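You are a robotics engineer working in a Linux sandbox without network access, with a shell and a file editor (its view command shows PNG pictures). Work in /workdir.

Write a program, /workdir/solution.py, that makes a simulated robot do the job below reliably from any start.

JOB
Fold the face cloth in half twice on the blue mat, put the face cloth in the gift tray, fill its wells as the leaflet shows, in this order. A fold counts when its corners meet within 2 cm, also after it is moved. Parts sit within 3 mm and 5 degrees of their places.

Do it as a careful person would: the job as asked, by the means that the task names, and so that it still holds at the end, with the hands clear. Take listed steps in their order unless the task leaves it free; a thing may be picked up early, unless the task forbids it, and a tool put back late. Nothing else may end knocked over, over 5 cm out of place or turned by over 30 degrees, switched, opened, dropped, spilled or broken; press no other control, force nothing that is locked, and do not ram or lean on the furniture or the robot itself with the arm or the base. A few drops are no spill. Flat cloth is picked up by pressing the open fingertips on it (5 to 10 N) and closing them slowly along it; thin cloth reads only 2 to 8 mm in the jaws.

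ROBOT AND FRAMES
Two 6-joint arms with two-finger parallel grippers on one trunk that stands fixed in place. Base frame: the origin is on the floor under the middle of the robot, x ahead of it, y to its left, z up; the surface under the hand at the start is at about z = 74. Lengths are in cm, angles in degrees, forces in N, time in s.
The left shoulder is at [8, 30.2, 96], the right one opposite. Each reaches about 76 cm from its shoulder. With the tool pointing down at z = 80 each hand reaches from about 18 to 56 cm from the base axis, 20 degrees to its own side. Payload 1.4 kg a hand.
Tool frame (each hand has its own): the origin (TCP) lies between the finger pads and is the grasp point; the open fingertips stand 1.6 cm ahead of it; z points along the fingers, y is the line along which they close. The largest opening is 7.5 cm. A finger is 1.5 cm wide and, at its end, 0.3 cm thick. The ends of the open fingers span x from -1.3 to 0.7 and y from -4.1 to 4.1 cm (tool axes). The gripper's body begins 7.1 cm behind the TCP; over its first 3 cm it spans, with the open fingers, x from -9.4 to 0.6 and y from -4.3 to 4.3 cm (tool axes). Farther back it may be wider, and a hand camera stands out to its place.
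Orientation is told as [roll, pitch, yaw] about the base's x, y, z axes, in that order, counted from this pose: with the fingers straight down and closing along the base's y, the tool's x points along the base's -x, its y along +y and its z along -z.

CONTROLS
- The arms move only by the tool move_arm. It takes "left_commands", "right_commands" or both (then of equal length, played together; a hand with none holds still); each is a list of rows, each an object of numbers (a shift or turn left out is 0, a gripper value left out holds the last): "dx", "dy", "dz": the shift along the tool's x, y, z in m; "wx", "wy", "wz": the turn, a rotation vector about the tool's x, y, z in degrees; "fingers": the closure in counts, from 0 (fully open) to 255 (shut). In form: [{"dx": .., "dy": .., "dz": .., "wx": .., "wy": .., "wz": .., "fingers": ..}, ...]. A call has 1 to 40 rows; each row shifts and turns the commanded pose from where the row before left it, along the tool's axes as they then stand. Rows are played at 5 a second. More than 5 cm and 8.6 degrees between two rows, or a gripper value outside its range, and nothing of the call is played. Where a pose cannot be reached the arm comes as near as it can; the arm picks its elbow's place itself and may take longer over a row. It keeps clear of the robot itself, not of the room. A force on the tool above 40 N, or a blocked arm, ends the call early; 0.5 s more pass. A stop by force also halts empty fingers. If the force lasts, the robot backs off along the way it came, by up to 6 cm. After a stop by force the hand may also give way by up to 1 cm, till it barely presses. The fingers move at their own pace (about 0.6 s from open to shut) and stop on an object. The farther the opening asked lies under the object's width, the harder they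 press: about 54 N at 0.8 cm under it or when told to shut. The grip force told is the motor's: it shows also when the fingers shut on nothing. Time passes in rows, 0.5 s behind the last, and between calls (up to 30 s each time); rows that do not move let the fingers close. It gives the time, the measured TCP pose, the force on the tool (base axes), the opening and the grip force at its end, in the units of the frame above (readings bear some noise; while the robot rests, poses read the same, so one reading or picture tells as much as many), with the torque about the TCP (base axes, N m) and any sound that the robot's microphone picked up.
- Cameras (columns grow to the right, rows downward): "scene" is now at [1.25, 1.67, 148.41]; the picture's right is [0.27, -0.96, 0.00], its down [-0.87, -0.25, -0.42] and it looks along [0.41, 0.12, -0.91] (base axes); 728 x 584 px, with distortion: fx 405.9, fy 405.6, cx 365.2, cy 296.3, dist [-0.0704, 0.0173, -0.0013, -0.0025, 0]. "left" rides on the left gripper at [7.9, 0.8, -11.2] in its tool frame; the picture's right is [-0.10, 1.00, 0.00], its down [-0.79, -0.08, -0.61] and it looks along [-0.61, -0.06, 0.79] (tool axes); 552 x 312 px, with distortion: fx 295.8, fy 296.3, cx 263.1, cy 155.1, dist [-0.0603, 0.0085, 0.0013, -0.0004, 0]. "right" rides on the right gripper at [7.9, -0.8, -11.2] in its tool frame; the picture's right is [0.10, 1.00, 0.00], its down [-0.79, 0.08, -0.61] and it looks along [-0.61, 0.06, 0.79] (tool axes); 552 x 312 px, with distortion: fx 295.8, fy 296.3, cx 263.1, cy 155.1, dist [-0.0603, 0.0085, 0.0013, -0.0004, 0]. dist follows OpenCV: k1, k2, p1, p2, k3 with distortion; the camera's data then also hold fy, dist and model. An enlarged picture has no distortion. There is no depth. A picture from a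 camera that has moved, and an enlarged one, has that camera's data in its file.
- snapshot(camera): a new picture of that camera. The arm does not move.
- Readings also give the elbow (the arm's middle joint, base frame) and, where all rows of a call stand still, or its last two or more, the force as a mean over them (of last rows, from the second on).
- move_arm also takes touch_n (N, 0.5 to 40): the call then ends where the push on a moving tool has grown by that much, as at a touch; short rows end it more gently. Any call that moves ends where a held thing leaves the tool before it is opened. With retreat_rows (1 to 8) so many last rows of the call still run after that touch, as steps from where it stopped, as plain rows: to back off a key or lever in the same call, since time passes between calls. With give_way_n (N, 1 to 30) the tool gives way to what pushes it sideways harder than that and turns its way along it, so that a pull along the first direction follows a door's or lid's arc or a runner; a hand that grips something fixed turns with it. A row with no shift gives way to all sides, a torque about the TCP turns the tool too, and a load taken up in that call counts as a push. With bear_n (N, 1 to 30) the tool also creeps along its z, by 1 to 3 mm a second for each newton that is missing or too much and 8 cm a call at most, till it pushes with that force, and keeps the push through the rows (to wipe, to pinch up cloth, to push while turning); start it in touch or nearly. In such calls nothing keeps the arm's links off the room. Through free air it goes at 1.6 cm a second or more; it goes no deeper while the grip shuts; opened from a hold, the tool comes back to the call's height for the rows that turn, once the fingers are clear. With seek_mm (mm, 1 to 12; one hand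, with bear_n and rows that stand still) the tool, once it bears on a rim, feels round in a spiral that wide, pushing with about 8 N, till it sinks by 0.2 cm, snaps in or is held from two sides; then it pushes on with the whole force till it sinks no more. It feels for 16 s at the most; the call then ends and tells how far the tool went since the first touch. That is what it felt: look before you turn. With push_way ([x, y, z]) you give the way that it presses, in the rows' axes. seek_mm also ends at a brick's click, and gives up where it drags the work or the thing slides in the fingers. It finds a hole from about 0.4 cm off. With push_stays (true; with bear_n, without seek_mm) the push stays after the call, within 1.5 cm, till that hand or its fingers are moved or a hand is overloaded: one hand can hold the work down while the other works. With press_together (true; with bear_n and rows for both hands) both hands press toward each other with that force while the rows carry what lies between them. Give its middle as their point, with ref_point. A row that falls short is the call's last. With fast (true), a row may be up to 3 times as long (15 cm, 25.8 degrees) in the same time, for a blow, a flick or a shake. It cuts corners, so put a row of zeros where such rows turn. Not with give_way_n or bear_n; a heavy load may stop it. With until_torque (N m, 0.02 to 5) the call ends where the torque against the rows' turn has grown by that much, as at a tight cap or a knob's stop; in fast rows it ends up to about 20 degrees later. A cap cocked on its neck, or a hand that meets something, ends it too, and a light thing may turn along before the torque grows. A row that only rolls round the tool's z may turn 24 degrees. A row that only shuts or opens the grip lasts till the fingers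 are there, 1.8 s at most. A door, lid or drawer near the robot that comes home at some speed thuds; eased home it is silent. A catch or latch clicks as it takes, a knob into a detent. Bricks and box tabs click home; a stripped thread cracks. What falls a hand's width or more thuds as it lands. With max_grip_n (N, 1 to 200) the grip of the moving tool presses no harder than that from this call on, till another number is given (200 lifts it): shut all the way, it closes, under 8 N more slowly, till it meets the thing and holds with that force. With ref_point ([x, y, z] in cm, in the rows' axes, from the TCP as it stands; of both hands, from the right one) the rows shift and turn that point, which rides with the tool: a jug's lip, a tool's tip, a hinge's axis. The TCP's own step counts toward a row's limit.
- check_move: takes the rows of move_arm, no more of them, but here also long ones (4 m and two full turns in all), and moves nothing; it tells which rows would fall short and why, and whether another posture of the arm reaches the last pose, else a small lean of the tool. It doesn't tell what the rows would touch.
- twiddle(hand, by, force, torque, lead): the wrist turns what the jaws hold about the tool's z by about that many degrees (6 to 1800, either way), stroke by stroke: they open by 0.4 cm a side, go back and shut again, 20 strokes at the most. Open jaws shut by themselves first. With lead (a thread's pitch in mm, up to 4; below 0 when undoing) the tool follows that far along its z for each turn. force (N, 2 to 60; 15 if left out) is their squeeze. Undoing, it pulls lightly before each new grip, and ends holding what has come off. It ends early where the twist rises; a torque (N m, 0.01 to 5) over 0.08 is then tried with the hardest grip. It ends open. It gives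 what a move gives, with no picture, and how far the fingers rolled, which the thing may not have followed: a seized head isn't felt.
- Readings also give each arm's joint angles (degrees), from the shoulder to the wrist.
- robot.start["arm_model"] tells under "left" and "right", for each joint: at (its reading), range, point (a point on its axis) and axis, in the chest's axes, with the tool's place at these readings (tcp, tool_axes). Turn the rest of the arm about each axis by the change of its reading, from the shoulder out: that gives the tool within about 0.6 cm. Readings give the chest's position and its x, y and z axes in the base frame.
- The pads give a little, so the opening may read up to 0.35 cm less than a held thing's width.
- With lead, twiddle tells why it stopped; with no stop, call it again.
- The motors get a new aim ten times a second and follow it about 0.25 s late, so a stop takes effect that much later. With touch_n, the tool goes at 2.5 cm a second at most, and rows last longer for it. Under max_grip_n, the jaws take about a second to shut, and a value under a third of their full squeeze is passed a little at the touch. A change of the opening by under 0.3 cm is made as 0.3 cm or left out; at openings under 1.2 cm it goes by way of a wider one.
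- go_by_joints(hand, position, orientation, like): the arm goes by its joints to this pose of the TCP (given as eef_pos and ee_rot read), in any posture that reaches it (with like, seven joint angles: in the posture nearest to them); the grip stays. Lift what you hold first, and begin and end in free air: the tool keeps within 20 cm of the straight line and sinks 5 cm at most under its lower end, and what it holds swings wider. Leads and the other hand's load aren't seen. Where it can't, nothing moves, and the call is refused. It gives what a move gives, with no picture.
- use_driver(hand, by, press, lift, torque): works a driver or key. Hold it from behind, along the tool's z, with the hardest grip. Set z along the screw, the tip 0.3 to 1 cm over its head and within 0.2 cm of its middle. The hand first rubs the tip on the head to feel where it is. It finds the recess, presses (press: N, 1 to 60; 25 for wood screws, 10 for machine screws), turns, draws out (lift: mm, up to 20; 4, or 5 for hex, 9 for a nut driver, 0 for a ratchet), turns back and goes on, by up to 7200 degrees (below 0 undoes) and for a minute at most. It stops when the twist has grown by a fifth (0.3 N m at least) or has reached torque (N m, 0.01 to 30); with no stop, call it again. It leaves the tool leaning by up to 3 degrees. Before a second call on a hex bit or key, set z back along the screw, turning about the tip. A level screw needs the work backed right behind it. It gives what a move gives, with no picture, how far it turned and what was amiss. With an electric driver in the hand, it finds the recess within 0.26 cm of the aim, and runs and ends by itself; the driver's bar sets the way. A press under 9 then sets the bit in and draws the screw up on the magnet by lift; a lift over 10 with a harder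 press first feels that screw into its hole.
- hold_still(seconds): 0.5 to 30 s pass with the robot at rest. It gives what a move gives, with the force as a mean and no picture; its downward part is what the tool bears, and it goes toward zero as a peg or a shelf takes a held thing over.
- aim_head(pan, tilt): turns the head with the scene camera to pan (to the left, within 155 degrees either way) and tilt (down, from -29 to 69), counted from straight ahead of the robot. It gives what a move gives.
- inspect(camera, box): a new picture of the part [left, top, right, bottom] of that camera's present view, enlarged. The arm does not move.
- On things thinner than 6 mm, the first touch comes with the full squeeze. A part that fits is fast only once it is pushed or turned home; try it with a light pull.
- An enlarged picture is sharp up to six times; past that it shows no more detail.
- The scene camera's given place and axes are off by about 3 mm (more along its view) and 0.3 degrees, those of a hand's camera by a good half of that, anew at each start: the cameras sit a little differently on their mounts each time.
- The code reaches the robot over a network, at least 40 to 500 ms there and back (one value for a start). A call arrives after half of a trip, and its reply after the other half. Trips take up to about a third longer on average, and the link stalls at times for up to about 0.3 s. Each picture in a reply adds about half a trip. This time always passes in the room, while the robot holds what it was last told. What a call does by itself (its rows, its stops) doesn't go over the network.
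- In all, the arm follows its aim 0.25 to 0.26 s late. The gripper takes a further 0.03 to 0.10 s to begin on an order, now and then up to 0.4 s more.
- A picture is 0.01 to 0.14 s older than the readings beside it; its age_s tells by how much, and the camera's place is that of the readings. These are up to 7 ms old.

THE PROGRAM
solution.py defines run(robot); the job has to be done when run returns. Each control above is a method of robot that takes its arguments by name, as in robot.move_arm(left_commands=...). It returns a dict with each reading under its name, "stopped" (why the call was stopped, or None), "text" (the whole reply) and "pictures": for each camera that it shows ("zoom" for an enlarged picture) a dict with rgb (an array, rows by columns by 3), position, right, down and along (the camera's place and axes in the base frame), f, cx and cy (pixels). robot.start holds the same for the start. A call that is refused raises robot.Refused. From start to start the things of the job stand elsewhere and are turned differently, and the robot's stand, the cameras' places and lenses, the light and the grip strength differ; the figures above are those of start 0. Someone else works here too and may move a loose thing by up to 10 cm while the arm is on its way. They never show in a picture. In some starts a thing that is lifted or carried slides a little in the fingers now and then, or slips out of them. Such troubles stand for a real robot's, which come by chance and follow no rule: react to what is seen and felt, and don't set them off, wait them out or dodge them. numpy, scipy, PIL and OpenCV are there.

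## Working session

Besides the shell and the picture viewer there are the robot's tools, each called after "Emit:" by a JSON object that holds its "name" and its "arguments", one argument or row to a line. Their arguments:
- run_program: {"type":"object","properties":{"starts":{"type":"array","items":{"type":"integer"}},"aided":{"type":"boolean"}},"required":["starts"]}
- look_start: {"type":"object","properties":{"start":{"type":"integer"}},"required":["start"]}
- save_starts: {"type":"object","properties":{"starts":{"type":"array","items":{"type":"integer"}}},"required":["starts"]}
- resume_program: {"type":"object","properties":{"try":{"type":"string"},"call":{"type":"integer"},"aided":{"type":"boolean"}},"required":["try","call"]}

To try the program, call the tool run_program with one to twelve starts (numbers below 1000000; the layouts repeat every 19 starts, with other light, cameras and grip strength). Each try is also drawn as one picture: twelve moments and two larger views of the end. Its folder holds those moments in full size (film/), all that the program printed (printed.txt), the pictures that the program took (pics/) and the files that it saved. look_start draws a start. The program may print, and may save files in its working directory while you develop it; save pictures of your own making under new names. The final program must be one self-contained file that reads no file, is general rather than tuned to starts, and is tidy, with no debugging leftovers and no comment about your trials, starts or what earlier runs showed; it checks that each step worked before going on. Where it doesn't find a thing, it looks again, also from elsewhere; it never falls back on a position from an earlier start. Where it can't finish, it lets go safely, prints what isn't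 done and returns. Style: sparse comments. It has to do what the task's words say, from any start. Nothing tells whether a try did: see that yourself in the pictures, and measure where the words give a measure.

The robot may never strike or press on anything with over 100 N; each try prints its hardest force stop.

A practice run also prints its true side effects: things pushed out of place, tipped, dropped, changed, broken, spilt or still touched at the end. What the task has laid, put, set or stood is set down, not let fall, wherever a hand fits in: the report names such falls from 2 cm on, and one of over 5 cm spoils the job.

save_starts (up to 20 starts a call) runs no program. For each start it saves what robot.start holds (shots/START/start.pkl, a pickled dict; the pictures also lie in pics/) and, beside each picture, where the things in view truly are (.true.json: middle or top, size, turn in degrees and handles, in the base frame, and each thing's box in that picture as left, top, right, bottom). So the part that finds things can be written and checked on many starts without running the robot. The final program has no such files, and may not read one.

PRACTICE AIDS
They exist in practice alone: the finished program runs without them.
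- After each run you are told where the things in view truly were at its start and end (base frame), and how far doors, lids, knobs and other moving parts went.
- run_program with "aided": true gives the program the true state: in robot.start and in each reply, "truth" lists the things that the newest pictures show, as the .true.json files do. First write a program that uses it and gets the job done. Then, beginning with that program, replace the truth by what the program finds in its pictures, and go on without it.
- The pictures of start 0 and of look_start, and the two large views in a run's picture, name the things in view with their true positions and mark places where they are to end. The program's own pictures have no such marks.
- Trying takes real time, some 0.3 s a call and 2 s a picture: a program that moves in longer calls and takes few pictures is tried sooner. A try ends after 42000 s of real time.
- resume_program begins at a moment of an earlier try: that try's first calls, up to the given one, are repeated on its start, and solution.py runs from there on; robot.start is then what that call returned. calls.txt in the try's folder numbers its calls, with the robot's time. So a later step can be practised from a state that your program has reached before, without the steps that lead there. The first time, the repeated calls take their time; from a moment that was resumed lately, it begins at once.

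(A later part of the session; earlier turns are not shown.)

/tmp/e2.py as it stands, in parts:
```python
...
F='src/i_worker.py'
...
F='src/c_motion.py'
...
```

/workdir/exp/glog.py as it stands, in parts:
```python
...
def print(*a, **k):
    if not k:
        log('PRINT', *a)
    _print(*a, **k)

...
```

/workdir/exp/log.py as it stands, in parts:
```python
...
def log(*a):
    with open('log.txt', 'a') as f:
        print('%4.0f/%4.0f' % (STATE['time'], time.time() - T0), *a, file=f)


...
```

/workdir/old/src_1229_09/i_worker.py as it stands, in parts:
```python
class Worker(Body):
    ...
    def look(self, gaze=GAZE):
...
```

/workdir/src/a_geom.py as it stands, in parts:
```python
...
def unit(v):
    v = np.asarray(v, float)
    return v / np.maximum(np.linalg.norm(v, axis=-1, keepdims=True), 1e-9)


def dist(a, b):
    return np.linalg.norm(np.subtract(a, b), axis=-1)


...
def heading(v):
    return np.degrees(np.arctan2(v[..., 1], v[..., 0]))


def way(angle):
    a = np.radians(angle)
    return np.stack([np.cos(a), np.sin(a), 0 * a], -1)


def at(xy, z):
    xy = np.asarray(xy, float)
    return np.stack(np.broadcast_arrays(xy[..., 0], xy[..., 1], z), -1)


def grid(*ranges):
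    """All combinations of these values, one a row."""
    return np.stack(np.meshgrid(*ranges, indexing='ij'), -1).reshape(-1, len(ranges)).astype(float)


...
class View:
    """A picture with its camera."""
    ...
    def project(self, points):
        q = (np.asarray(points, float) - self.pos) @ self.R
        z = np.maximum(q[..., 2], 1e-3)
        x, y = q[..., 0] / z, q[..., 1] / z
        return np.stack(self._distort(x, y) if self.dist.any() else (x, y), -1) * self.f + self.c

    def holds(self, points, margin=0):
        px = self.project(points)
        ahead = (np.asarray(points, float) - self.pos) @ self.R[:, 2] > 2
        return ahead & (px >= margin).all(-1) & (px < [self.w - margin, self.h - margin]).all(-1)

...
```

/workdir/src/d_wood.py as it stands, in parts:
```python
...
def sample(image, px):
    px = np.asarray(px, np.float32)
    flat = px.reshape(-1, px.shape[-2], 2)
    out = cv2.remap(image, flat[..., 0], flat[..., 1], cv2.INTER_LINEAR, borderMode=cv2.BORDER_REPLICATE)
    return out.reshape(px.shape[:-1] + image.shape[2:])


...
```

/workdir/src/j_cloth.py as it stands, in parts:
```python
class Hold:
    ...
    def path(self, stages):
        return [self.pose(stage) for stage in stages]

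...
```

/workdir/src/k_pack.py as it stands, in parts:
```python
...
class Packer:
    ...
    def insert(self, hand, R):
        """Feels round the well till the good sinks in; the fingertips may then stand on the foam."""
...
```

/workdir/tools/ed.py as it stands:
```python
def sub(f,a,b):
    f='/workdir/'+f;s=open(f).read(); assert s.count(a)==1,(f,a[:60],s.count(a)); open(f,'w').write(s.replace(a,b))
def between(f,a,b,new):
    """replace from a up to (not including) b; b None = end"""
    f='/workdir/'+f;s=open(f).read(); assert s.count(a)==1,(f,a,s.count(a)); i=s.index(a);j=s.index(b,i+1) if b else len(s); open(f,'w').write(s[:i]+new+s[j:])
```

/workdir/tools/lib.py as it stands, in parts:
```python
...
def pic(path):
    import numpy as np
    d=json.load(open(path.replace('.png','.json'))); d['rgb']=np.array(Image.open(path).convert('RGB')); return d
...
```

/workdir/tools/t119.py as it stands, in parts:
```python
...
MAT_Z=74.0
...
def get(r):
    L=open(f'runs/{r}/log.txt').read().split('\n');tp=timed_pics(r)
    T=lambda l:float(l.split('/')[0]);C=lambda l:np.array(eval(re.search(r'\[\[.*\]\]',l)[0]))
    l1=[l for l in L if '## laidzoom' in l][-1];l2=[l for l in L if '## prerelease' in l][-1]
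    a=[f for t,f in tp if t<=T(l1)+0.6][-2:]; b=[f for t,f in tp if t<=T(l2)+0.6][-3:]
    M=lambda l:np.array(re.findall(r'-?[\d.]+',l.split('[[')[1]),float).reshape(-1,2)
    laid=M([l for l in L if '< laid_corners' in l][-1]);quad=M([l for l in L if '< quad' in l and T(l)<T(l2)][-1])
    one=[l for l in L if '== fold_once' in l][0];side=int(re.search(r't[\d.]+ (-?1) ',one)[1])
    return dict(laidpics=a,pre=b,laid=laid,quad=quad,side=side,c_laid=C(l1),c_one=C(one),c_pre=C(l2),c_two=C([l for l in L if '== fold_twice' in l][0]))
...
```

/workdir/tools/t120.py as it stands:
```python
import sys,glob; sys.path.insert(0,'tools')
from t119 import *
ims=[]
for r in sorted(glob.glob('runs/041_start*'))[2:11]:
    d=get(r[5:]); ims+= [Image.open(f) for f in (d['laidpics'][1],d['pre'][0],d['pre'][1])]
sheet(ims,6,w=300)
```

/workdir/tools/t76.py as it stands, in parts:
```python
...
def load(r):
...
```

View /workdir/pics/a.png

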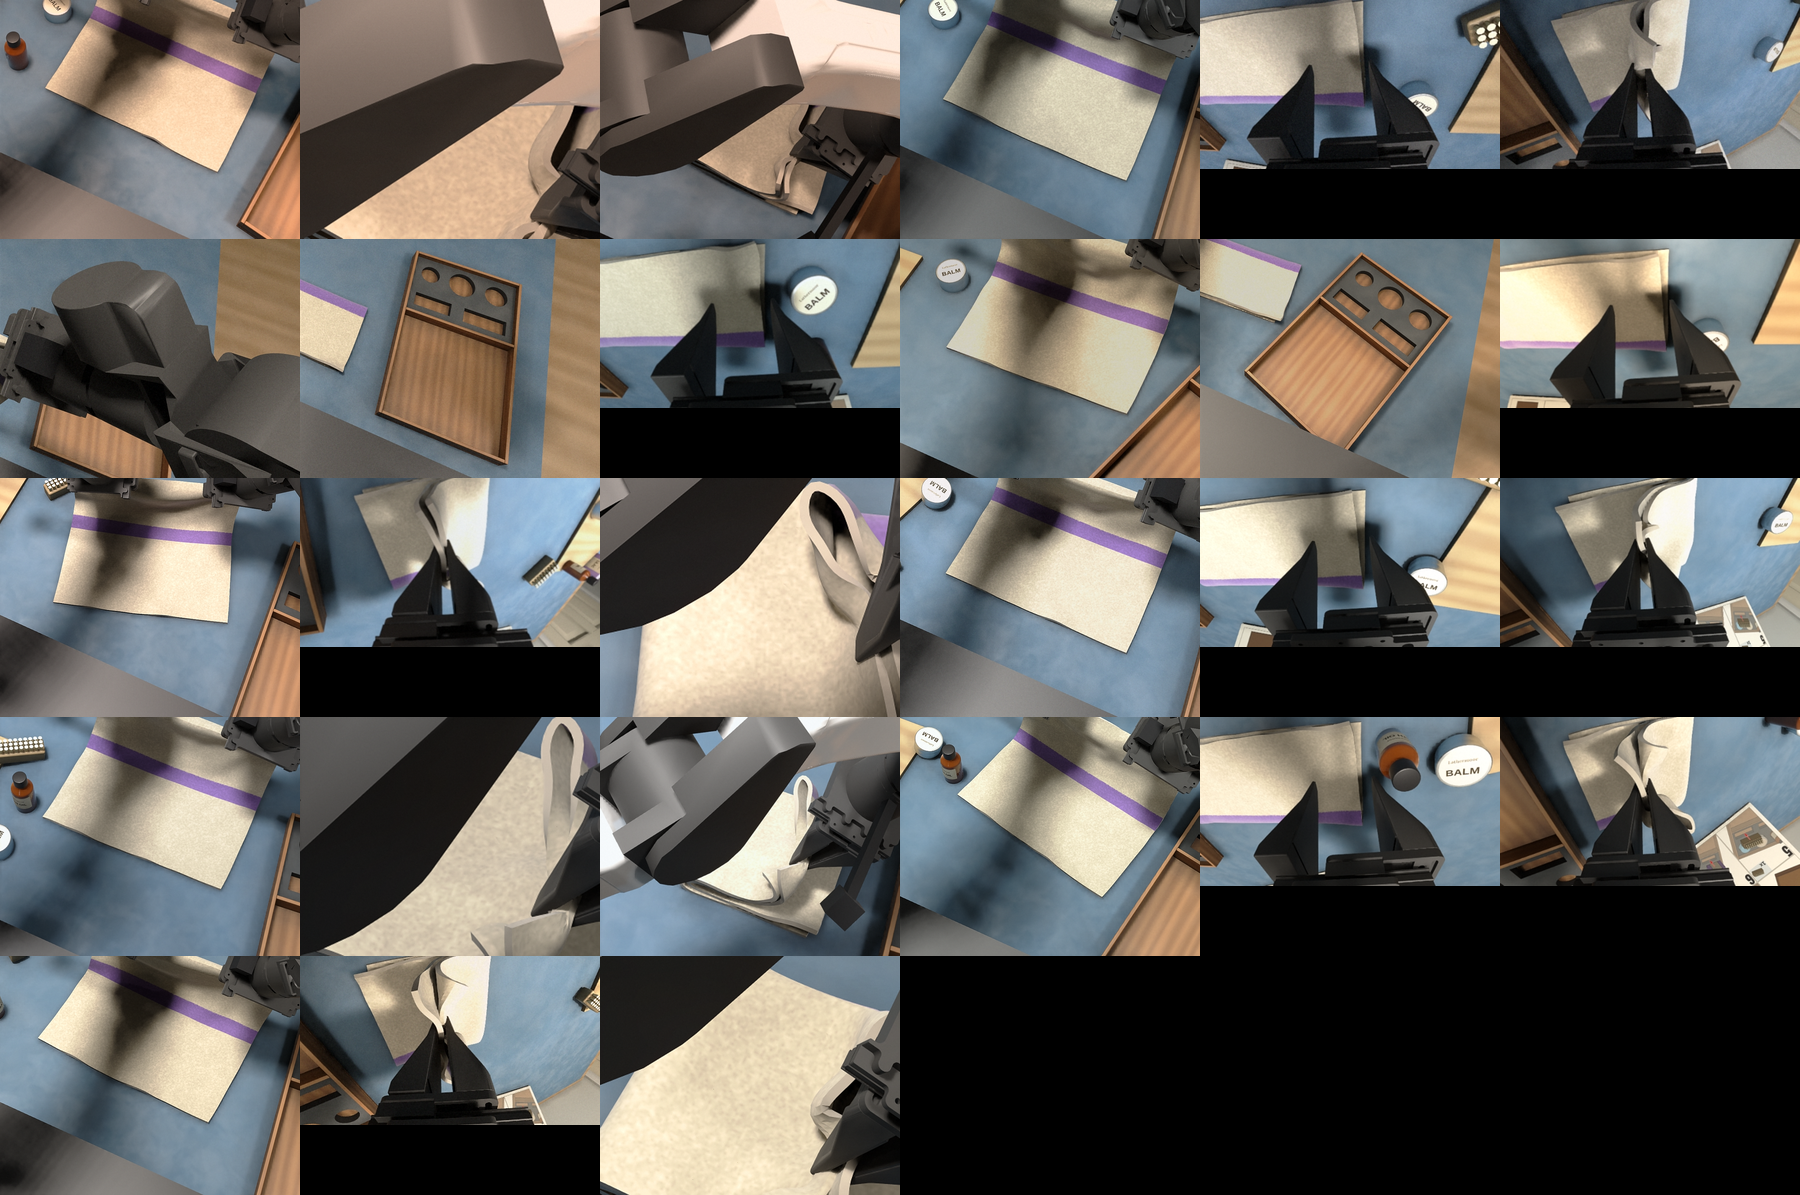

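```bash
cd /workdir && python3 - <<'E'
import sys; sys.path.insert(0,'tools')
from ed import sub
sub('tools/t119.py',"a=[f for t,f in tp if t<=T(l1)+0.6][-2:]; b=[f for t,f in tp if t<=T(l2)+0.6][-3:]",
"""fs=[f for t,f in tp];F=lambda f:json.load(open(f.replace('.png','.json')))['f']
    k=max((i for i,(t,f) in enumerate(tp) if abs(t-T(l1))<6),key=lambda i:(F(fs[i])>1700,-abs(tp[i][0]-T(l1))));a=fs[k-1:k+1]
    k=[i for i,(t,f) in enumerate(tp) if abs(t-T(l2))<8 and 'zoom' in f and 'zoom' in fs[i+1] and 'zoom' not in fs[i+2] and 'scene' not in fs[i+2]][-1];b=fs[k:k+3]""")
E
python3 tools/t119.py; python3 tools/t120.py
```

```text
324 -0.4  1.0 0.48|-0.4  1.0 0.50|-0.4  0.8 0.34|-1.9 -3.5 0.25| 1.3  2.9 0.27|-0.2  1.0 0.29|-2.2 -7.1 0.21| 2.6 -2.2 0.22| 5.6 -1.0 0.25  b0-b1 1.0
326 -0.1  1.0 0.46|-0.1  0.8 0.40|-0.2  0.6 0.33|-0.1  1.1 0.29|-0.2 -4.3 0.27| 4.1 -3.2 0.26|-3.6 -5.3 0.25|-0.2  0.6 0.17|-0.2 -7.7 0.18  b0-b1 0.8
329 -0.8  1.4 0.21|-1.4  0.1 0.23|-1.1  1.6 0.17|-4.4 -1.6 0.21|-3.7 -0.4 0.14|-2.2  0.7 0.20|-6.3 -1.1 0.11|-4.6 -3.3 0.19| 0.7 -1.0 0.11  b0-b1 0.1
330 -0.5  0.3 0.42|-0.5  0.3 0.61|-0.6  0.2 0.38|-0.4  0.4 0.50|-0.2 -6.5 0.26| 1.7 -5.6 0.34|-0.3  0.4 0.21|-0.8 -6.9 0.26| 0.8 -4.9 0.16  b0-b1 0.1
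331 -0.5 -0.5 0.26|-0.6 -0.5 0.39| 2.3  0.5 0.20|-2.5 -0.2 0.16|-1.1 -1.1 0.26| 1.6  0.1 0.25|-8.5 -1.2 0.19|-2.9 -3.2 0.17| 2.8 -0.8 0.16  b0-b1 -0.9
332 -0.5  0.5 0.25|-0.5  0.5 0.64|-0.6  0.4 0.56|-0.4  0.5 0.32|-0.5  0.5 0.54|-0.5  0.5 0.31|-0.2  0.4 0.30|-0.4  0.5 0.24|-1.7 -2.9 0.22  b0-b1 0.2
334 -0.2 -0.2 0.35|-0.2 -0.2 0.35|-0.4 -0.2 0.33|-0.2 -0.2 0.38|-0.3 -0.2 0.45|-1.4 -2.5 0.20| 0.0 -0.1 0.45|-0.8  0.1 0.20| 0.9 -1.2 0.14  b0-b1 -0.4
337  0.2 -0.5 0.26| 0.2 -0.8 0.44| 0.2 -1.0 0.36| 0.2 -0.4 0.46| 0.1 -0.7 0.22| 6.4 -4.0 0.28|-5.6 -7.0 0.16| 3.6 -5.4 0.25| 5.9 -2.9 0.15  b0-b1 -0.7
339  0.1  0.1 0.17| 0.2  0.0 0.21|-0.4  0.0 0.27|-4.4 -1.7 0.32|-4.1 -0.8 0.20| 2.9 -4.3 0.23|-2.3 -3.1 0.19|-3.4 -1.9 0.16| 2.5 -4.6 0.16  b0-b1 -0.2
341 -0.5  0.4 0.38|-0.7  0.4 0.52| 3.3  3.5 0.18|-0.4  0.3 0.35|-0.5  0.4 0.42|-0.6  0.4 0.29|-1.6 -2.0 0.23|-3.8  0.1 0.21|-0.9  0.5 0.21  b0-b1 0.2
343 -0.4  0.5 0.40|-0.5  0.5 0.52|-0.7  0.5 0.41|-0.3  0.5 0.41|-0.4  0.5 0.38| 0.9 -3.6 0.19|-6.6 -3.4 0.21| 2.3 -1.6 0.25| 3.2 -1.4 0.25  b0-b1 0.3
345 -0.6  0.6 0.50|-0.7  0.6 0.51|-0.8  0.5 0.19|-0.6  0.6 0.38|-0.7  0.6 0.24| 3.5 -5.0 0.19|-4.9 -6.5 0.20| 0.7 -4.9 0.18| 1.1 -8.1 0.13  b0-b1 0.1
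```

View /workdir/pics/a.png

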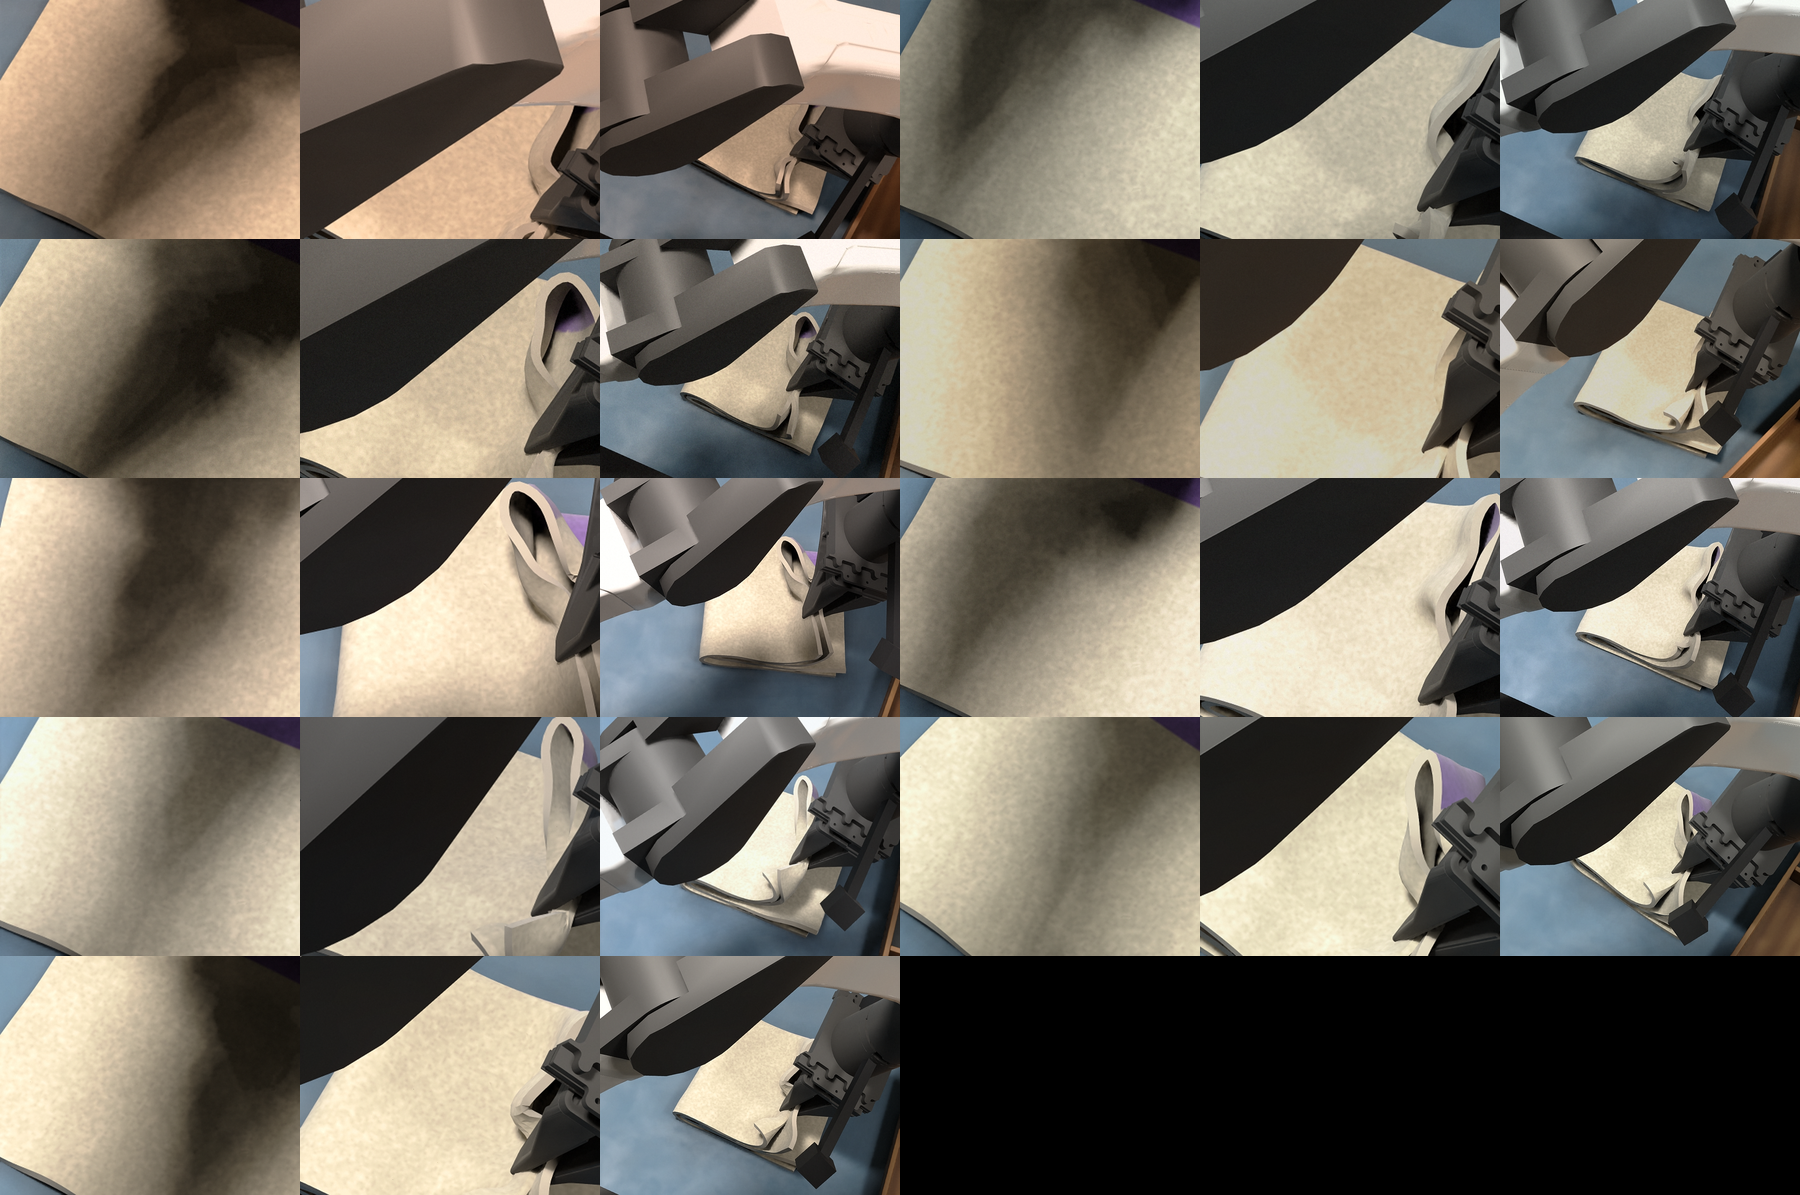

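```bash
cd /workdir
cat > tools/t121.py <<'E'
import sys,glob; sys.path.insert(0,'tools')
from t119 import *
CELL=0.07
def grain(view,origin,axes,A,B,z,s1,s2,mode):
    cells=grid(np.arange(*A,CELL),np.arange(*B,CELL)).reshape(len(np.arange(*A,CELL)),-1,2)
    P=at(origin+cells@axes,z);px=view.project(P).astype(np.float32)
    g=cv2.GaussianBlur(np.log(view.rgb.astype(np.float32).mean(-1)+3),(0,0),1.0)
    im=cv2.remap(g,px[...,0],px[...,1],cv2.INTER_LINEAR,borderMode=cv2.BORDER_REPLICATE)
    hp=cv2.GaussianBlur(im,(0,0),s1)-cv2.GaussianBlur(im,(0,0),s2)
    ok=view.holds(P,4)
    e=np.sqrt(cv2.GaussianBlur(hp*hp,(0,0),3))
    if mode==0: return (hp/(e+1e-3)*ok).astype(np.float32)
    r0=np.median(e[ok])*1.3
    return (hp*r0/np.maximum(e,r0)**2*ok).astype(np.float32)
def match(ref,cur,n=30,reach=36,dil=3,step=15):
    # cur covers ref less reach cells on every side
    tot=0;maps=[];pos=[]
    for i in range(0,cur.shape[0]-n+1,step):
        for j in range(0,cur.shape[1]-n+1,step):
            t=cur[i:i+n,j:j+n]
            m=cv2.matchTemplate(ref[i:i+n+2*reach,j:j+n+2*reach],t,cv2.TM_CCORR)/n/n
            maps.append(m);pos.append((i+n/2,j+n/2))
    maps=np.array(maps)
    tot=sum(ndi.maximum_filter(np.maximum(m,0)**2,dil) for m in maps)
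    k=np.array(np.unravel_index(tot.argmax(),tot.shape))
    far=dist(grid(*map(np.arange,tot.shape)),k).reshape(tot.shape)>9
    return (k-reach)*CELL,(tot.max()-np.median(tot))/(tot[far].max()-np.median(tot))
D=[get(r[5:]) for r in sorted(glob.glob('runs/041_start*'))]
V=[(View(pic(d['laidpics'][1])),View(pic(d['pre'][0])),View(pic(d['laidpics'][0])),View(pic(d['pre'][1]))) for d in D]
def run(s1,s2,mode,n=30,dil=3,A=(1.2,7.5),B=(5.5,10.5),z=2.8,show=False,vi=(0,1),flip=1):
    R=[]
    for d,v in zip(D,V):
        side=d['side'];static,moving=d['laid'][::side];bx=unit(static-moving);ax=np.array([-bx[1],bx[0]])*side
        e=36*CELL
        ref=grain(v[vi[0]],moving,np.array([ax,bx]),(A[0]-e,A[1]+e+.1),(B[0]-e,B[1]+e+.1),MAT_Z+0.5,s1,s2,mode)
        cur=grain(v[vi[1]],static,np.array([ax,-bx]),A,B,MAT_Z+z,s1,s2,mode)
        sh,q=match(ref[::flip],cur,n,36,dil,n//2)
        c=d['c_two'][:,:2]@np.array([ax,bx]).T
        q2=(d['quad'][[0,3][side<0]]-static)@bx
        R.append([-sh[0],sh[1],q,*(c[0]-c[1]),sh[1]-q2,c[0,1]-c[2,1],c[3,1]-c[1,1],c[3,0]-c[2,0]])
    R=np.array(R);ok=R[:,2]>1.5
    if show: print(R)
    print(s1,s2,mode,n,dil,A,B,vi,'q',np.sort(R[:,2])[[0,1,2,6]],'n',ok.sum(),'b res %.2f %.2f a res %.2f %.2f (%.2f) u res %.2f %.2f v %.2f %.2f'%(*[f(x) for x in (R[ok,4]-R[ok,1],R[ok,3]-R[ok,0]) for f in(np.mean,np.std)],R[ok,3].std(),*[f(x) for x in (R[ok,6]-R[ok,5],R[ok,7]-R[ok,5]) for f in(np.mean,np.std)]))
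if __name__=='__main__':
    run(0.7,3.5,1,show=True)
    for s1,s2 in((0.5,2),(0.7,3.5),(1,3),(1.2,5)):
        for mode in(0,1): run(s1,s2,mode)
    for n,dil in((20,3),(40,3),(30,1),(30,5)): run(0.7,3.5,1,n,dil)
    run(0.7,3.5,1,vi=(2,1));run(0.7,3.5,1,vi=(0,3));run(0.7,3.5,1,flip=-1,show=True)
E
python3 tools/t121.py 2>&1 | grep -v Warn
```

```text
  return _methods._mean(a, axis=axis, dtype=dtype,
  ret = ret.dtype.type(ret / rcount)
  ret = _var(a, axis=axis, dtype=dtype, out=out, ddof=ddof,
  arrmean = um.true_divide(arrmean, div, out=arrmean,
  ret = ret.dtype.type(ret / rcount)
[[-0.28  0.98 11.32  0.07  1.    0.08  0.1   2.1  -0.01]
 [-0.07  0.91 12.51  0.91  0.79 -0.83 -0.71  1.57  0.21]
 [-0.77  1.33  4.49 -0.29  0.12 -0.69 -1.17  1.05 -1.12]
 [-0.49  0.28 14.27  0.1   0.1  -0.83 -0.81  1.31 -0.29]
 [-0.56 -0.56  6.86 -0.15 -0.89 -1.17 -1.41  0.41  0.09]
 [-0.49  0.42 19.48 -0.    0.2  -0.78 -0.8   1.51  0.49]
 [-0.21 -0.21 13.56  0.02 -0.41 -0.81 -1.21  1.07  0.23]
 [ 0.21 -0.63  6.34  1.39 -0.73 -2.03 -2.12  0.99  0.09]
 [ 0.07  0.07  3.4   0.1  -0.2  -0.93 -1.    1.4   0.4 ]
 [-0.56  0.28 18.51 -0.05  0.22 -0.5  -0.48  1.41 -0.34]
 [-0.42  0.42  7.66  0.02  0.3  -0.88 -0.98  1.42 -0.59]
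 [-0.63  0.49 16.39  0.21  0.07 -0.96 -1.04  1.33 -0.07]]
0.7 3.5 1 30 3 (1.2, 7.5) (5.5, 10.5) (0, 1) q [ 3.4   4.49  6.34 12.51] n 12 b res -0.27 0.31 a res 0.54 0.31 (0.45) u res -0.11 0.17 v 2.16 0.36
0.5 2 0 30 3 (1.2, 7.5) (5.5, 10.5) (0, 1) q [ 4.39  4.71  7.08 22.81] n 12 b res -0.29 0.30 a res 0.54 0.31 (0.45) u res -0.13 0.16 v 2.14 0.33
0.5 2 1 30 3 (1.2, 7.5) (5.5, 10.5) (0, 1) q [ 4.27  5.07  9.2  16.79] n 12 b res -0.28 0.30 a res 0.54 0.31 (0.45) u res -0.12 0.16 v 2.15 0.34
0.7 3.5 0 30 3 (1.2, 7.5) (5.5, 10.5) (0, 1) q [ 1.36  2.96  7.83 15.83] n 11 b res -0.20 0.11 a res 0.55 0.32 (0.45) u res -0.09 0.13 v 2.18 0.32
0.7 3.5 1 30 3 (1.2, 7.5) (5.5, 10.5) (0, 1) q [ 3.4   4.49  6.34 12.51] n 12 b res -0.27 0.31 a res 0.54 0.31 (0.45) u res -0.11 0.17 v 2.16 0.36
1 3 0 30 3 (1.2, 7.5) (5.5, 10.5) (0, 1) q [ 1.39  2.78  7.17 13.83] n 11 b res -0.20 0.11 a res 0.55 0.32 (0.45) u res -0.09 0.13 v 2.18 0.32
1 3 1 30 3 (1.2, 7.5) (5.5, 10.5) (0, 1) q [ 2.96  4.16  5.85 11.03] n 12 b res -0.27 0.31 a res 0.54 0.31 (0.45) u res -0.11 0.17 v 2.16 0.36
1.2 5 0 30 3 (1.2, 7.5) (5.5, 10.5) (0, 1) q [1.01 1.76 3.2  6.5 ] n 11 b res -0.21 0.12 a res 0.55 0.32 (0.45) u res -0.11 0.14 v 2.17 0.32
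1.2 5 1 30 3 (1.2, 7.5) (5.5, 10.5) (0, 1) q [1.15 3.24 3.5  5.82] n 11 b res -0.19 0.13 a res 0.55 0.33 (0.45) u res -0.09 0.15 v 2.18 0.36
0.7 3.5 1 20 3 (1.2, 7.5) (5.5, 10.5) (0, 1) q [ 3.17  3.92  5.32 10.69] n 12 b res -0.30 0.30 a res 0.54 0.32 (0.45) u res -0.14 0.16 v 2.13 0.35
0.7 3.5 1 40 3 (1.2, 7.5) (5.5, 10.5) (0, 1) q [ 3.34  3.63  5.83 12.83] n 12 b res -0.29 0.32 a res 0.54 0.30 (0.45) u res -0.13 0.18 v 2.14 0.35
0.7 3.5 1 30 1 (1.2, 7.5) (5.5, 10.5) (0, 1) q [ 3.04  4.05  4.18 11.6 ] n 12 b res -0.29 0.31 a res 0.56 0.31 (0.45) u res -0.13 0.17 v 2.14 0.39
0.7 3.5 1 30 5 (1.2, 7.5) (5.5, 10.5) (0, 1) q [ 3.98  4.6   6.42 12.7 ] n 12 b res -0.22 0.30 a res 0.51 0.30 (0.45) u res -0.06 0.17 v 2.21 0.35
0.7 3.5 1 30 3 (1.2, 7.5) (5.5, 10.5) (2, 1) q [ 3.46  4.43  6.65 13.22] n 12 b res -0.26 0.31 a res 0.55 0.31 (0.45) u res -0.10 0.17 v 2.17 0.36
0.7 3.5 1 30 3 (1.2, 7.5) (5.5, 10.5) (0, 3) q [ 2.16  2.99  6.35 10.71] n 12 b res -0.26 0.31 a res 0.53 0.33 (0.45) u res -0.10 0.17 v 2.17 0.36
[[ 2.38  0.35  1.1   0.07  1.   -0.55  0.1   2.1  -0.01]
 [ 1.47  1.12  1.07  0.91  0.79 -0.62 -0.71  1.57  0.21]
 [-2.45  0.35  1.14 -0.29  0.12 -1.67 -1.17  1.05 -1.12]
 [ 1.82  2.03  1.28  0.1   0.1   0.92 -0.81  1.31 -0.29]
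 [-1.26 -0.35  1.   -0.15 -0.89 -0.96 -1.41  0.41  0.09]
 [ 2.1   2.24  1.28 -0.    0.2   1.04 -0.8   1.51  0.49]
 [ 1.61  2.24  1.11  0.02 -0.41  1.64 -1.21  1.07  0.23]
 [ 1.89 -0.63  1.02  1.39 -0.73 -2.03 -2.12  0.99  0.09]
 [ 2.31  1.82  1.25  0.1  -0.2   0.82 -1.    1.4   0.4 ]
 [ 2.45 -1.89  1.25 -0.05  0.22 -2.67 -0.48  1.41 -0.34]
 [ 1.89  0.42  1.05  0.02  0.3  -0.88 -0.98  1.42 -0.59]
 [ 2.31  2.31  1.29  0.21  0.07  0.86 -1.04  1.33 -0.07]]
0.7 3.5 1 30 3 (1.2, 7.5) (5.5, 10.5) (0, 1) q [1.   1.02 1.05 1.14] n 0 b res nan nan a res nan nan (nan) u res nan nan v nan nan
```

```bash
cd /workdir && cat > tools/t122.py <<'E'
import sys,glob; sys.path.insert(0,'tools')
from t121 import *
def match2(ref,cur,n=30,reach=36,step=15):
    cs=[(i,j) for i in range(0,cur.shape[0]-n+1,step) for j in range(0,cur.shape[1]-n+1,step)]
    maps=np.array([np.maximum(cv2.matchTemplate(ref[i:i+n+2*reach,j:j+n+2*reach],cur[i:i+n,j:j+n],cv2.TM_CCORR),0)**2 for i,j in cs])
    maps=ndi.maximum_filter(maps,(1,3,3))
    mid=np.array(cs)+n/2
    best=None
    for th in np.radians(np.arange(-9,9.1,1.5)):
        c=mid-mid.mean(0)
        tot=sum(np.roll(m,-np.round(th*np.array([-p[1],p[0]])).astype(int),(0,1)) for m,p in zip(maps,c))
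        tot=ndi.gaussian_filter(tot,1)
        if best is None or tot.max()>best[0].max(): best=tot,th
    tot,th=best
    k=np.array(np.unravel_index(tot.argmax(),tot.shape))
    far=dist(grid(*map(np.arange,tot.shape)),k).reshape(tot.shape)>9
    return (k-reach)*CELL,th,(tot.max()-np.median(tot))/(tot[far].max()-np.median(tot))
for A,B in(((1.2,7.5),(5.5,10.5)),((1.2,9.7),(5.5,10.9))):
  R=[]
  for d,v in zip(D,V):
    side=d['side'];static,moving=d['laid'][::side];bx=unit(static-moving);ax=np.array([-bx[1],bx[0]])*side;e=36*CELL
    ref=grain(v[2],moving,np.array([ax,bx]),(A[0]-e,A[1]+e+.1),(B[0]-e,B[1]+e+.1),MAT_Z+0.5,0.5,2.5,1)
    cur=grain(v[1],static,np.array([ax,-bx]),A,B,MAT_Z+2.8,0.5,2.5,1)
    sh,th,q=match2(ref,cur)
    c=d['c_two'][:,:2]@np.array([ax,bx]).T;c=c-c[1];o=d['c_one'][:,:2]@np.array([ax,bx]).T
    q2=(d['quad'][[0,3][side<0]]-static)@np.array([ax,bx]).T
    R.append([-sh[0],sh[1],np.degrees(th),q,*q2,*c[[2,3,0]].ravel(),*(o[2]-o[1]),*(o[3]-o[0])])
  R=np.array(R);print(R)
  for name,y in(('a0',R[:,10]),('amid',(R[:,10]+R[:,8]-R[:,6])/2),('u',R[:,11]-R[:,7]),('bmid',(R[:,11]-R[:,7]+R[:,9])/2)):
    X=np.c_[np.ones(12),R[:,[0,2,4] if name[0]=='a' else [1,2,5]]];w=np.linalg.lstsq(X,y,rcond=None)[0];print(name,y.mean().round(2),y.std().round(2),w,(y-X@w).std().round(2))
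E
python3 tools/t122.py
```

```text
[[-0.35  0.98 -1.5  19.61 -0.03  0.9   0.07  0.9   0.05  2.1   0.07  1.    0.36  0.88 -0.13  1.01]
 [-0.14  0.91 -4.5  11.65 -0.18  1.74  0.09  1.5   0.3   1.57  0.91  0.79  0.5   1.55 -0.6   1.59]
 [-0.77  1.4   3.    8.   -0.27  2.02  0.28  1.28 -0.84  1.05 -0.29  0.12  0.69  1.36 -0.22  1.22]
 [-0.56  0.28 -1.5  21.7  -0.28  1.11 -0.18  0.9  -0.47  1.31  0.1   0.1   0.12  0.9  -0.38  1.01]
 [-0.56 -0.56  1.5   9.13 -0.17  0.61 -0.27  0.51 -0.18  0.41 -0.15 -0.89 -0.07  0.6  -0.45  0.92]
 [-0.56  0.49  0.   17.87 -0.03  1.2  -0.12  1.    0.37  1.51 -0.    0.2   0.28  1.01  0.18  1.  ]
 [-0.21 -0.21  0.   18.6  -0.08  0.6  -0.14  0.79  0.09  1.07  0.02 -0.41  0.3   0.72 -0.26  0.86]
 [ 0.21 -0.63 -4.5  11.79 -0.07  1.4   0.23  1.4   0.32  0.99  1.39 -0.73  0.53  1.49 -0.28  1.31]
 [ 0.07  0.07  0.    5.19  0.01  1.   -0.29  0.8   0.11  1.4   0.1  -0.2   0.11  1.    0.01  0.7 ]
 [-0.56  0.35  0.   24.52 -0.22  0.78  0.07  0.7  -0.26  1.41 -0.05  0.22  0.49  0.7  -0.27  0.99]
 [-0.42  0.49  0.   14.33  0.09  1.3   0.29  1.28 -0.3   1.42  0.02  0.3   0.6   1.36 -0.24  0.82]
 [-0.63  0.56  0.   23.94 -0.32  1.45 -0.06  1.12 -0.14  1.33  0.21  0.07  0.44  1.15 -0.13  1.43]]
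a0 0.19 0.45 [ 0.23  0.62 -0.15 -0.8 ] 0.16
amid 0.06 0.36 [ 0.2   0.59 -0.09 -0.16] 0.17
u -0.97 0.51 [ 0.01  1.14 -0.08 -1.21] 0.1
bmid 0.16 0.42 [ 0.83  0.94 -0.1  -0.89] 0.11
[[-0.35  0.91  0.   20.12 -0.03  0.9   0.07  0.9   0.05  2.1   0.07  1.    0.36  0.88 -0.13  1.01]
 [-0.14  0.84 -3.   15.05 -0.18  1.74  0.09  1.5   0.3   1.57  0.91  0.79  0.5   1.55 -0.6   1.59]
 [-0.77  1.4   1.5   7.55 -0.27  2.02  0.28  1.28 -0.84  1.05 -0.29  0.12  0.69  1.36 -0.22  1.22]
 [-0.56  0.28  0.   18.48 -0.28  1.11 -0.18  0.9  -0.47  1.31  0.1   0.1   0.12  0.9  -0.38  1.01]
 [-0.56 -0.56  0.   11.58 -0.17  0.61 -0.27  0.51 -0.18  0.41 -0.15 -0.89 -0.07  0.6  -0.45  0.92]
 [-0.56  0.49  0.   21.68 -0.03  1.2  -0.12  1.    0.37  1.51 -0.    0.2   0.28  1.01  0.18  1.  ]
 [-0.28 -0.21  0.   24.18 -0.08  0.6  -0.14  0.79  0.09  1.07  0.02 -0.41  0.3   0.72 -0.26  0.86]
 [ 0.14 -0.7  -6.   12.35 -0.07  1.4   0.23  1.4   0.32  0.99  1.39 -0.73  0.53  1.49 -0.28  1.31]
 [ 0.07  0.07  0.    3.57  0.01  1.   -0.29  0.8   0.11  1.4   0.1  -0.2   0.11  1.    0.01  0.7 ]
 [-0.63  0.35  0.   22.58 -0.22  0.78  0.07  0.7  -0.26  1.41 -0.05  0.22  0.49  0.7  -0.27  0.99]
 [-0.49  0.49  1.5  17.19  0.09  1.3   0.29  1.28 -0.3   1.42  0.02  0.3   0.6   1.36 -0.24  0.82]
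 [-0.7   0.56  0.   23.12 -0.32  1.45 -0.06  1.12 -0.14  1.33  0.21  0.07  0.44  1.15 -0.13  1.43]]
a0 0.19 0.45 [ 0.13  0.07 -0.21  0.13] 0.13
amid 0.06 0.36 [ 0.19  0.37 -0.12  0.27] 0.17
u -0.97 0.51 [ 0.15  1.31 -0.1  -1.36] 0.13
bmid 0.16 0.42 [ 0.99  1.13 -0.12 -1.07] 0.16
```

```bash
cd /workdir && cp -r src old/src_041 && cat >> src/g_clothsee.py <<'E'


class Weave:
    """The mottled pattern near a corner of the cloth, by which that part is known again when it is turned over."""
    CELL, PATCH, REACH = 0.07, 30, 36
    START, SIZE = np.array([1.2, 5.5]), np.array([90, 75])

    def __init__(self, look, corner, axes):
        self.pattern = self.plan(look, corner, axes, MAT_Z + 0.5, self.REACH)

    def plan(self, look, corner, axes, z, margin):
        """The pattern seen from above, along these axes from the corner; strong edges count for little."""
        cells = np.stack(np.mgrid[-margin:self.SIZE[0] + margin, -margin:self.SIZE[1] + margin], -1)
        points = at(corner + (self.START + self.CELL * cells) @ axes, z)
        view = look(points)
        shade = sample(cv2.GaussianBlur(np.log(view.rgb.mean(-1, np.float32) + 3), (0, 0), 1), view.project(points))
        grain = ndi.gaussian_filter(shade, 0.5) - ndi.gaussian_filter(shade, 2.5)
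        strength = np.sqrt(ndi.gaussian_filter(grain ** 2, 3))
        usual = 1.3 * np.median(strength) + 1e-4
        return (grain * usual / np.maximum(strength, usual) ** 2).astype(np.float32)

    def offset(self, look, corner, axes, z):
        """Where the corner would lie if its part lay flat, along these axes from that place; None if the pattern is not clear."""
        seen, n = self.plan(look, corner, axes, z, 0), self.PATCH
        starts = grid(*(range(0, size - n + 1, n // 2) for size in self.SIZE)).astype(int)
        fits = [cv2.matchTemplate(self.pattern[i:i + n + 2 * self.REACH, j:j + n + 2 * self.REACH], seen[i:i + n, j:j + n], cv2.TM_CCORR)
                for i, j in starts]
        fits, spins = ndi.maximum_filter(np.maximum(fits, 0) ** 2, (1, 3, 3)), np.radians(np.arange(-9, 9.1, 1.5))
        levers, quarter = starts - starts.mean(0), np.array([[0, 1], [-1, 0]])
        totals = [ndi.gaussian_filter(sum(np.roll(fit, -shift, (0, 1)) for fit, shift in zip(fits, (spin * levers @ quarter).round().astype(int))), 1)
                  for spin in spins]
        best, *peak = np.unravel_index(np.argmax(totals), np.shape(totals))
        total = totals[best] - np.median(totals[best])
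        if total.max() > 2 * total.ravel()[dist(grid(*map(range, total.shape)), peak) > 9].max():
            return self.CELL * (self.REACH - np.array(peak)) + spins[best] * (self.START + self.CELL * self.SIZE / 2) @ quarter
E
grep -n "def sample" -A8 src/*.py | head -12
cat > tools/t123.py <<'E'
import sys,glob; sys.path.insert(0,'tools')
from t119 import *
load('a_geom','b_kin','c_motion','d_wood','e_colour','f_goods','g_clothsee')
R=[]
for r in sorted(glob.glob('runs/041_start*')):
    d=get(r[5:]);side=d['side'];static,moving=d['laid'][::side];bx=unit(static-moving);ax=np.array([-bx[1],bx[0]])*side
    W=Weave(lambda p:View(pic(d['laidpics'][1])),moving,np.array([ax,bx]))
    q=d['quad'];ah=heading(q[2]-q[1])-90;axes=np.array([way(ah),side*way(ah+90)])[:,:2]
    o=W.offset(lambda p:View(pic(d['pre'][0])),q[[0,3][side<0]],axes,MAT_Z+2.8)
    c=d['c_two'][:,:2]@axes.T;c=c-c[2]
    R.append([*o,*c[0],*((c[0]+c[3]-c[1]-c[2])/2),*((d['c_pre'][2]-d['c_one'][2])[:2]@axes.T)])
R=np.array(R);print(R);print(R.mean(0),R.std(0))
for k in range(4):
    w=np.polyfit(R[:,k%2],R[:,2+k],1);print(w,(R[:,2+k]-np.polyval(w,R[:,k%2])).std())
E
python3 tools/t123.py
```

```text
src/d_wood.py:34:def sample(image, px):
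src/d_wood.py-35-    px = np.asarray(px, np.float32)
src/d_wood.py-36-    flat = px.reshape(-1, px.shape[-2], 2)
src/d_wood.py-37-    out = cv2.remap(image, flat[..., 0], flat[..., 1], cv2.INTER_LINEAR, borderMode=cv2.BORDER_REPLICATE)
src/d_wood.py-38-    return out.reshape(px.shape[:-1] + image.shape[2:])
src/d_wood.py-39-
src/d_wood.py-40-
src/d_wood.py-41-class Wooden:
src/d_wood.py-42-    """A wooden thing on the mat, known by the edges where its wood ends."""
[[-0.28 -0.07  0.01 -0.1   0.02 -1.1  -0.11  0.19]
 [ 0.64  0.5   0.8   0.72  0.57 -0.42 -0.34  0.25]
 [-1.06  0.86 -0.59  1.16 -0.71  0.05 -0.2  -0.01]
 [-0.42  0.91  0.27  0.81 -0.09 -0.25 -0.    0.1 ]
 [-0.35  1.12  0.13  1.41 -0.03  0.5  -0.1   0.09]
 [-0.63  0.77  0.11  0.8   0.25 -0.35 -0.2   0.2 ]
 [-0.14  0.84  0.15  1.21  0.12  0.07 -0.22 -0.04]
 [ 1.2   1.57  1.15  2.13  0.74  0.57 -0.1   0.1 ]
 [ 0.21  0.87  0.38  1.01  0.25 -0.2  -0.11  0.5 ]
 [-0.42  0.49 -0.13  0.48 -0.19 -0.46 -0.1   0.39]
 [-0.63  0.88 -0.26  0.99 -0.29 -0.22 -0.11  0.19]
 [-0.49  0.98  0.25  1.05  0.07 -0.14 -0.23  0.17]]
[-0.2   0.81  0.19  0.97  0.06 -0.16 -0.15  0.18] [0.59 0.38 0.44 0.51 0.36 0.42 0.08 0.15]
[0.7  0.33] 0.15427721356342744
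[ 1.3  -0.08] 0.14287222849036202
[0.55 0.17] 0.16786792814794013
[ 1.04 -1.01] 0.15832283103697598
```

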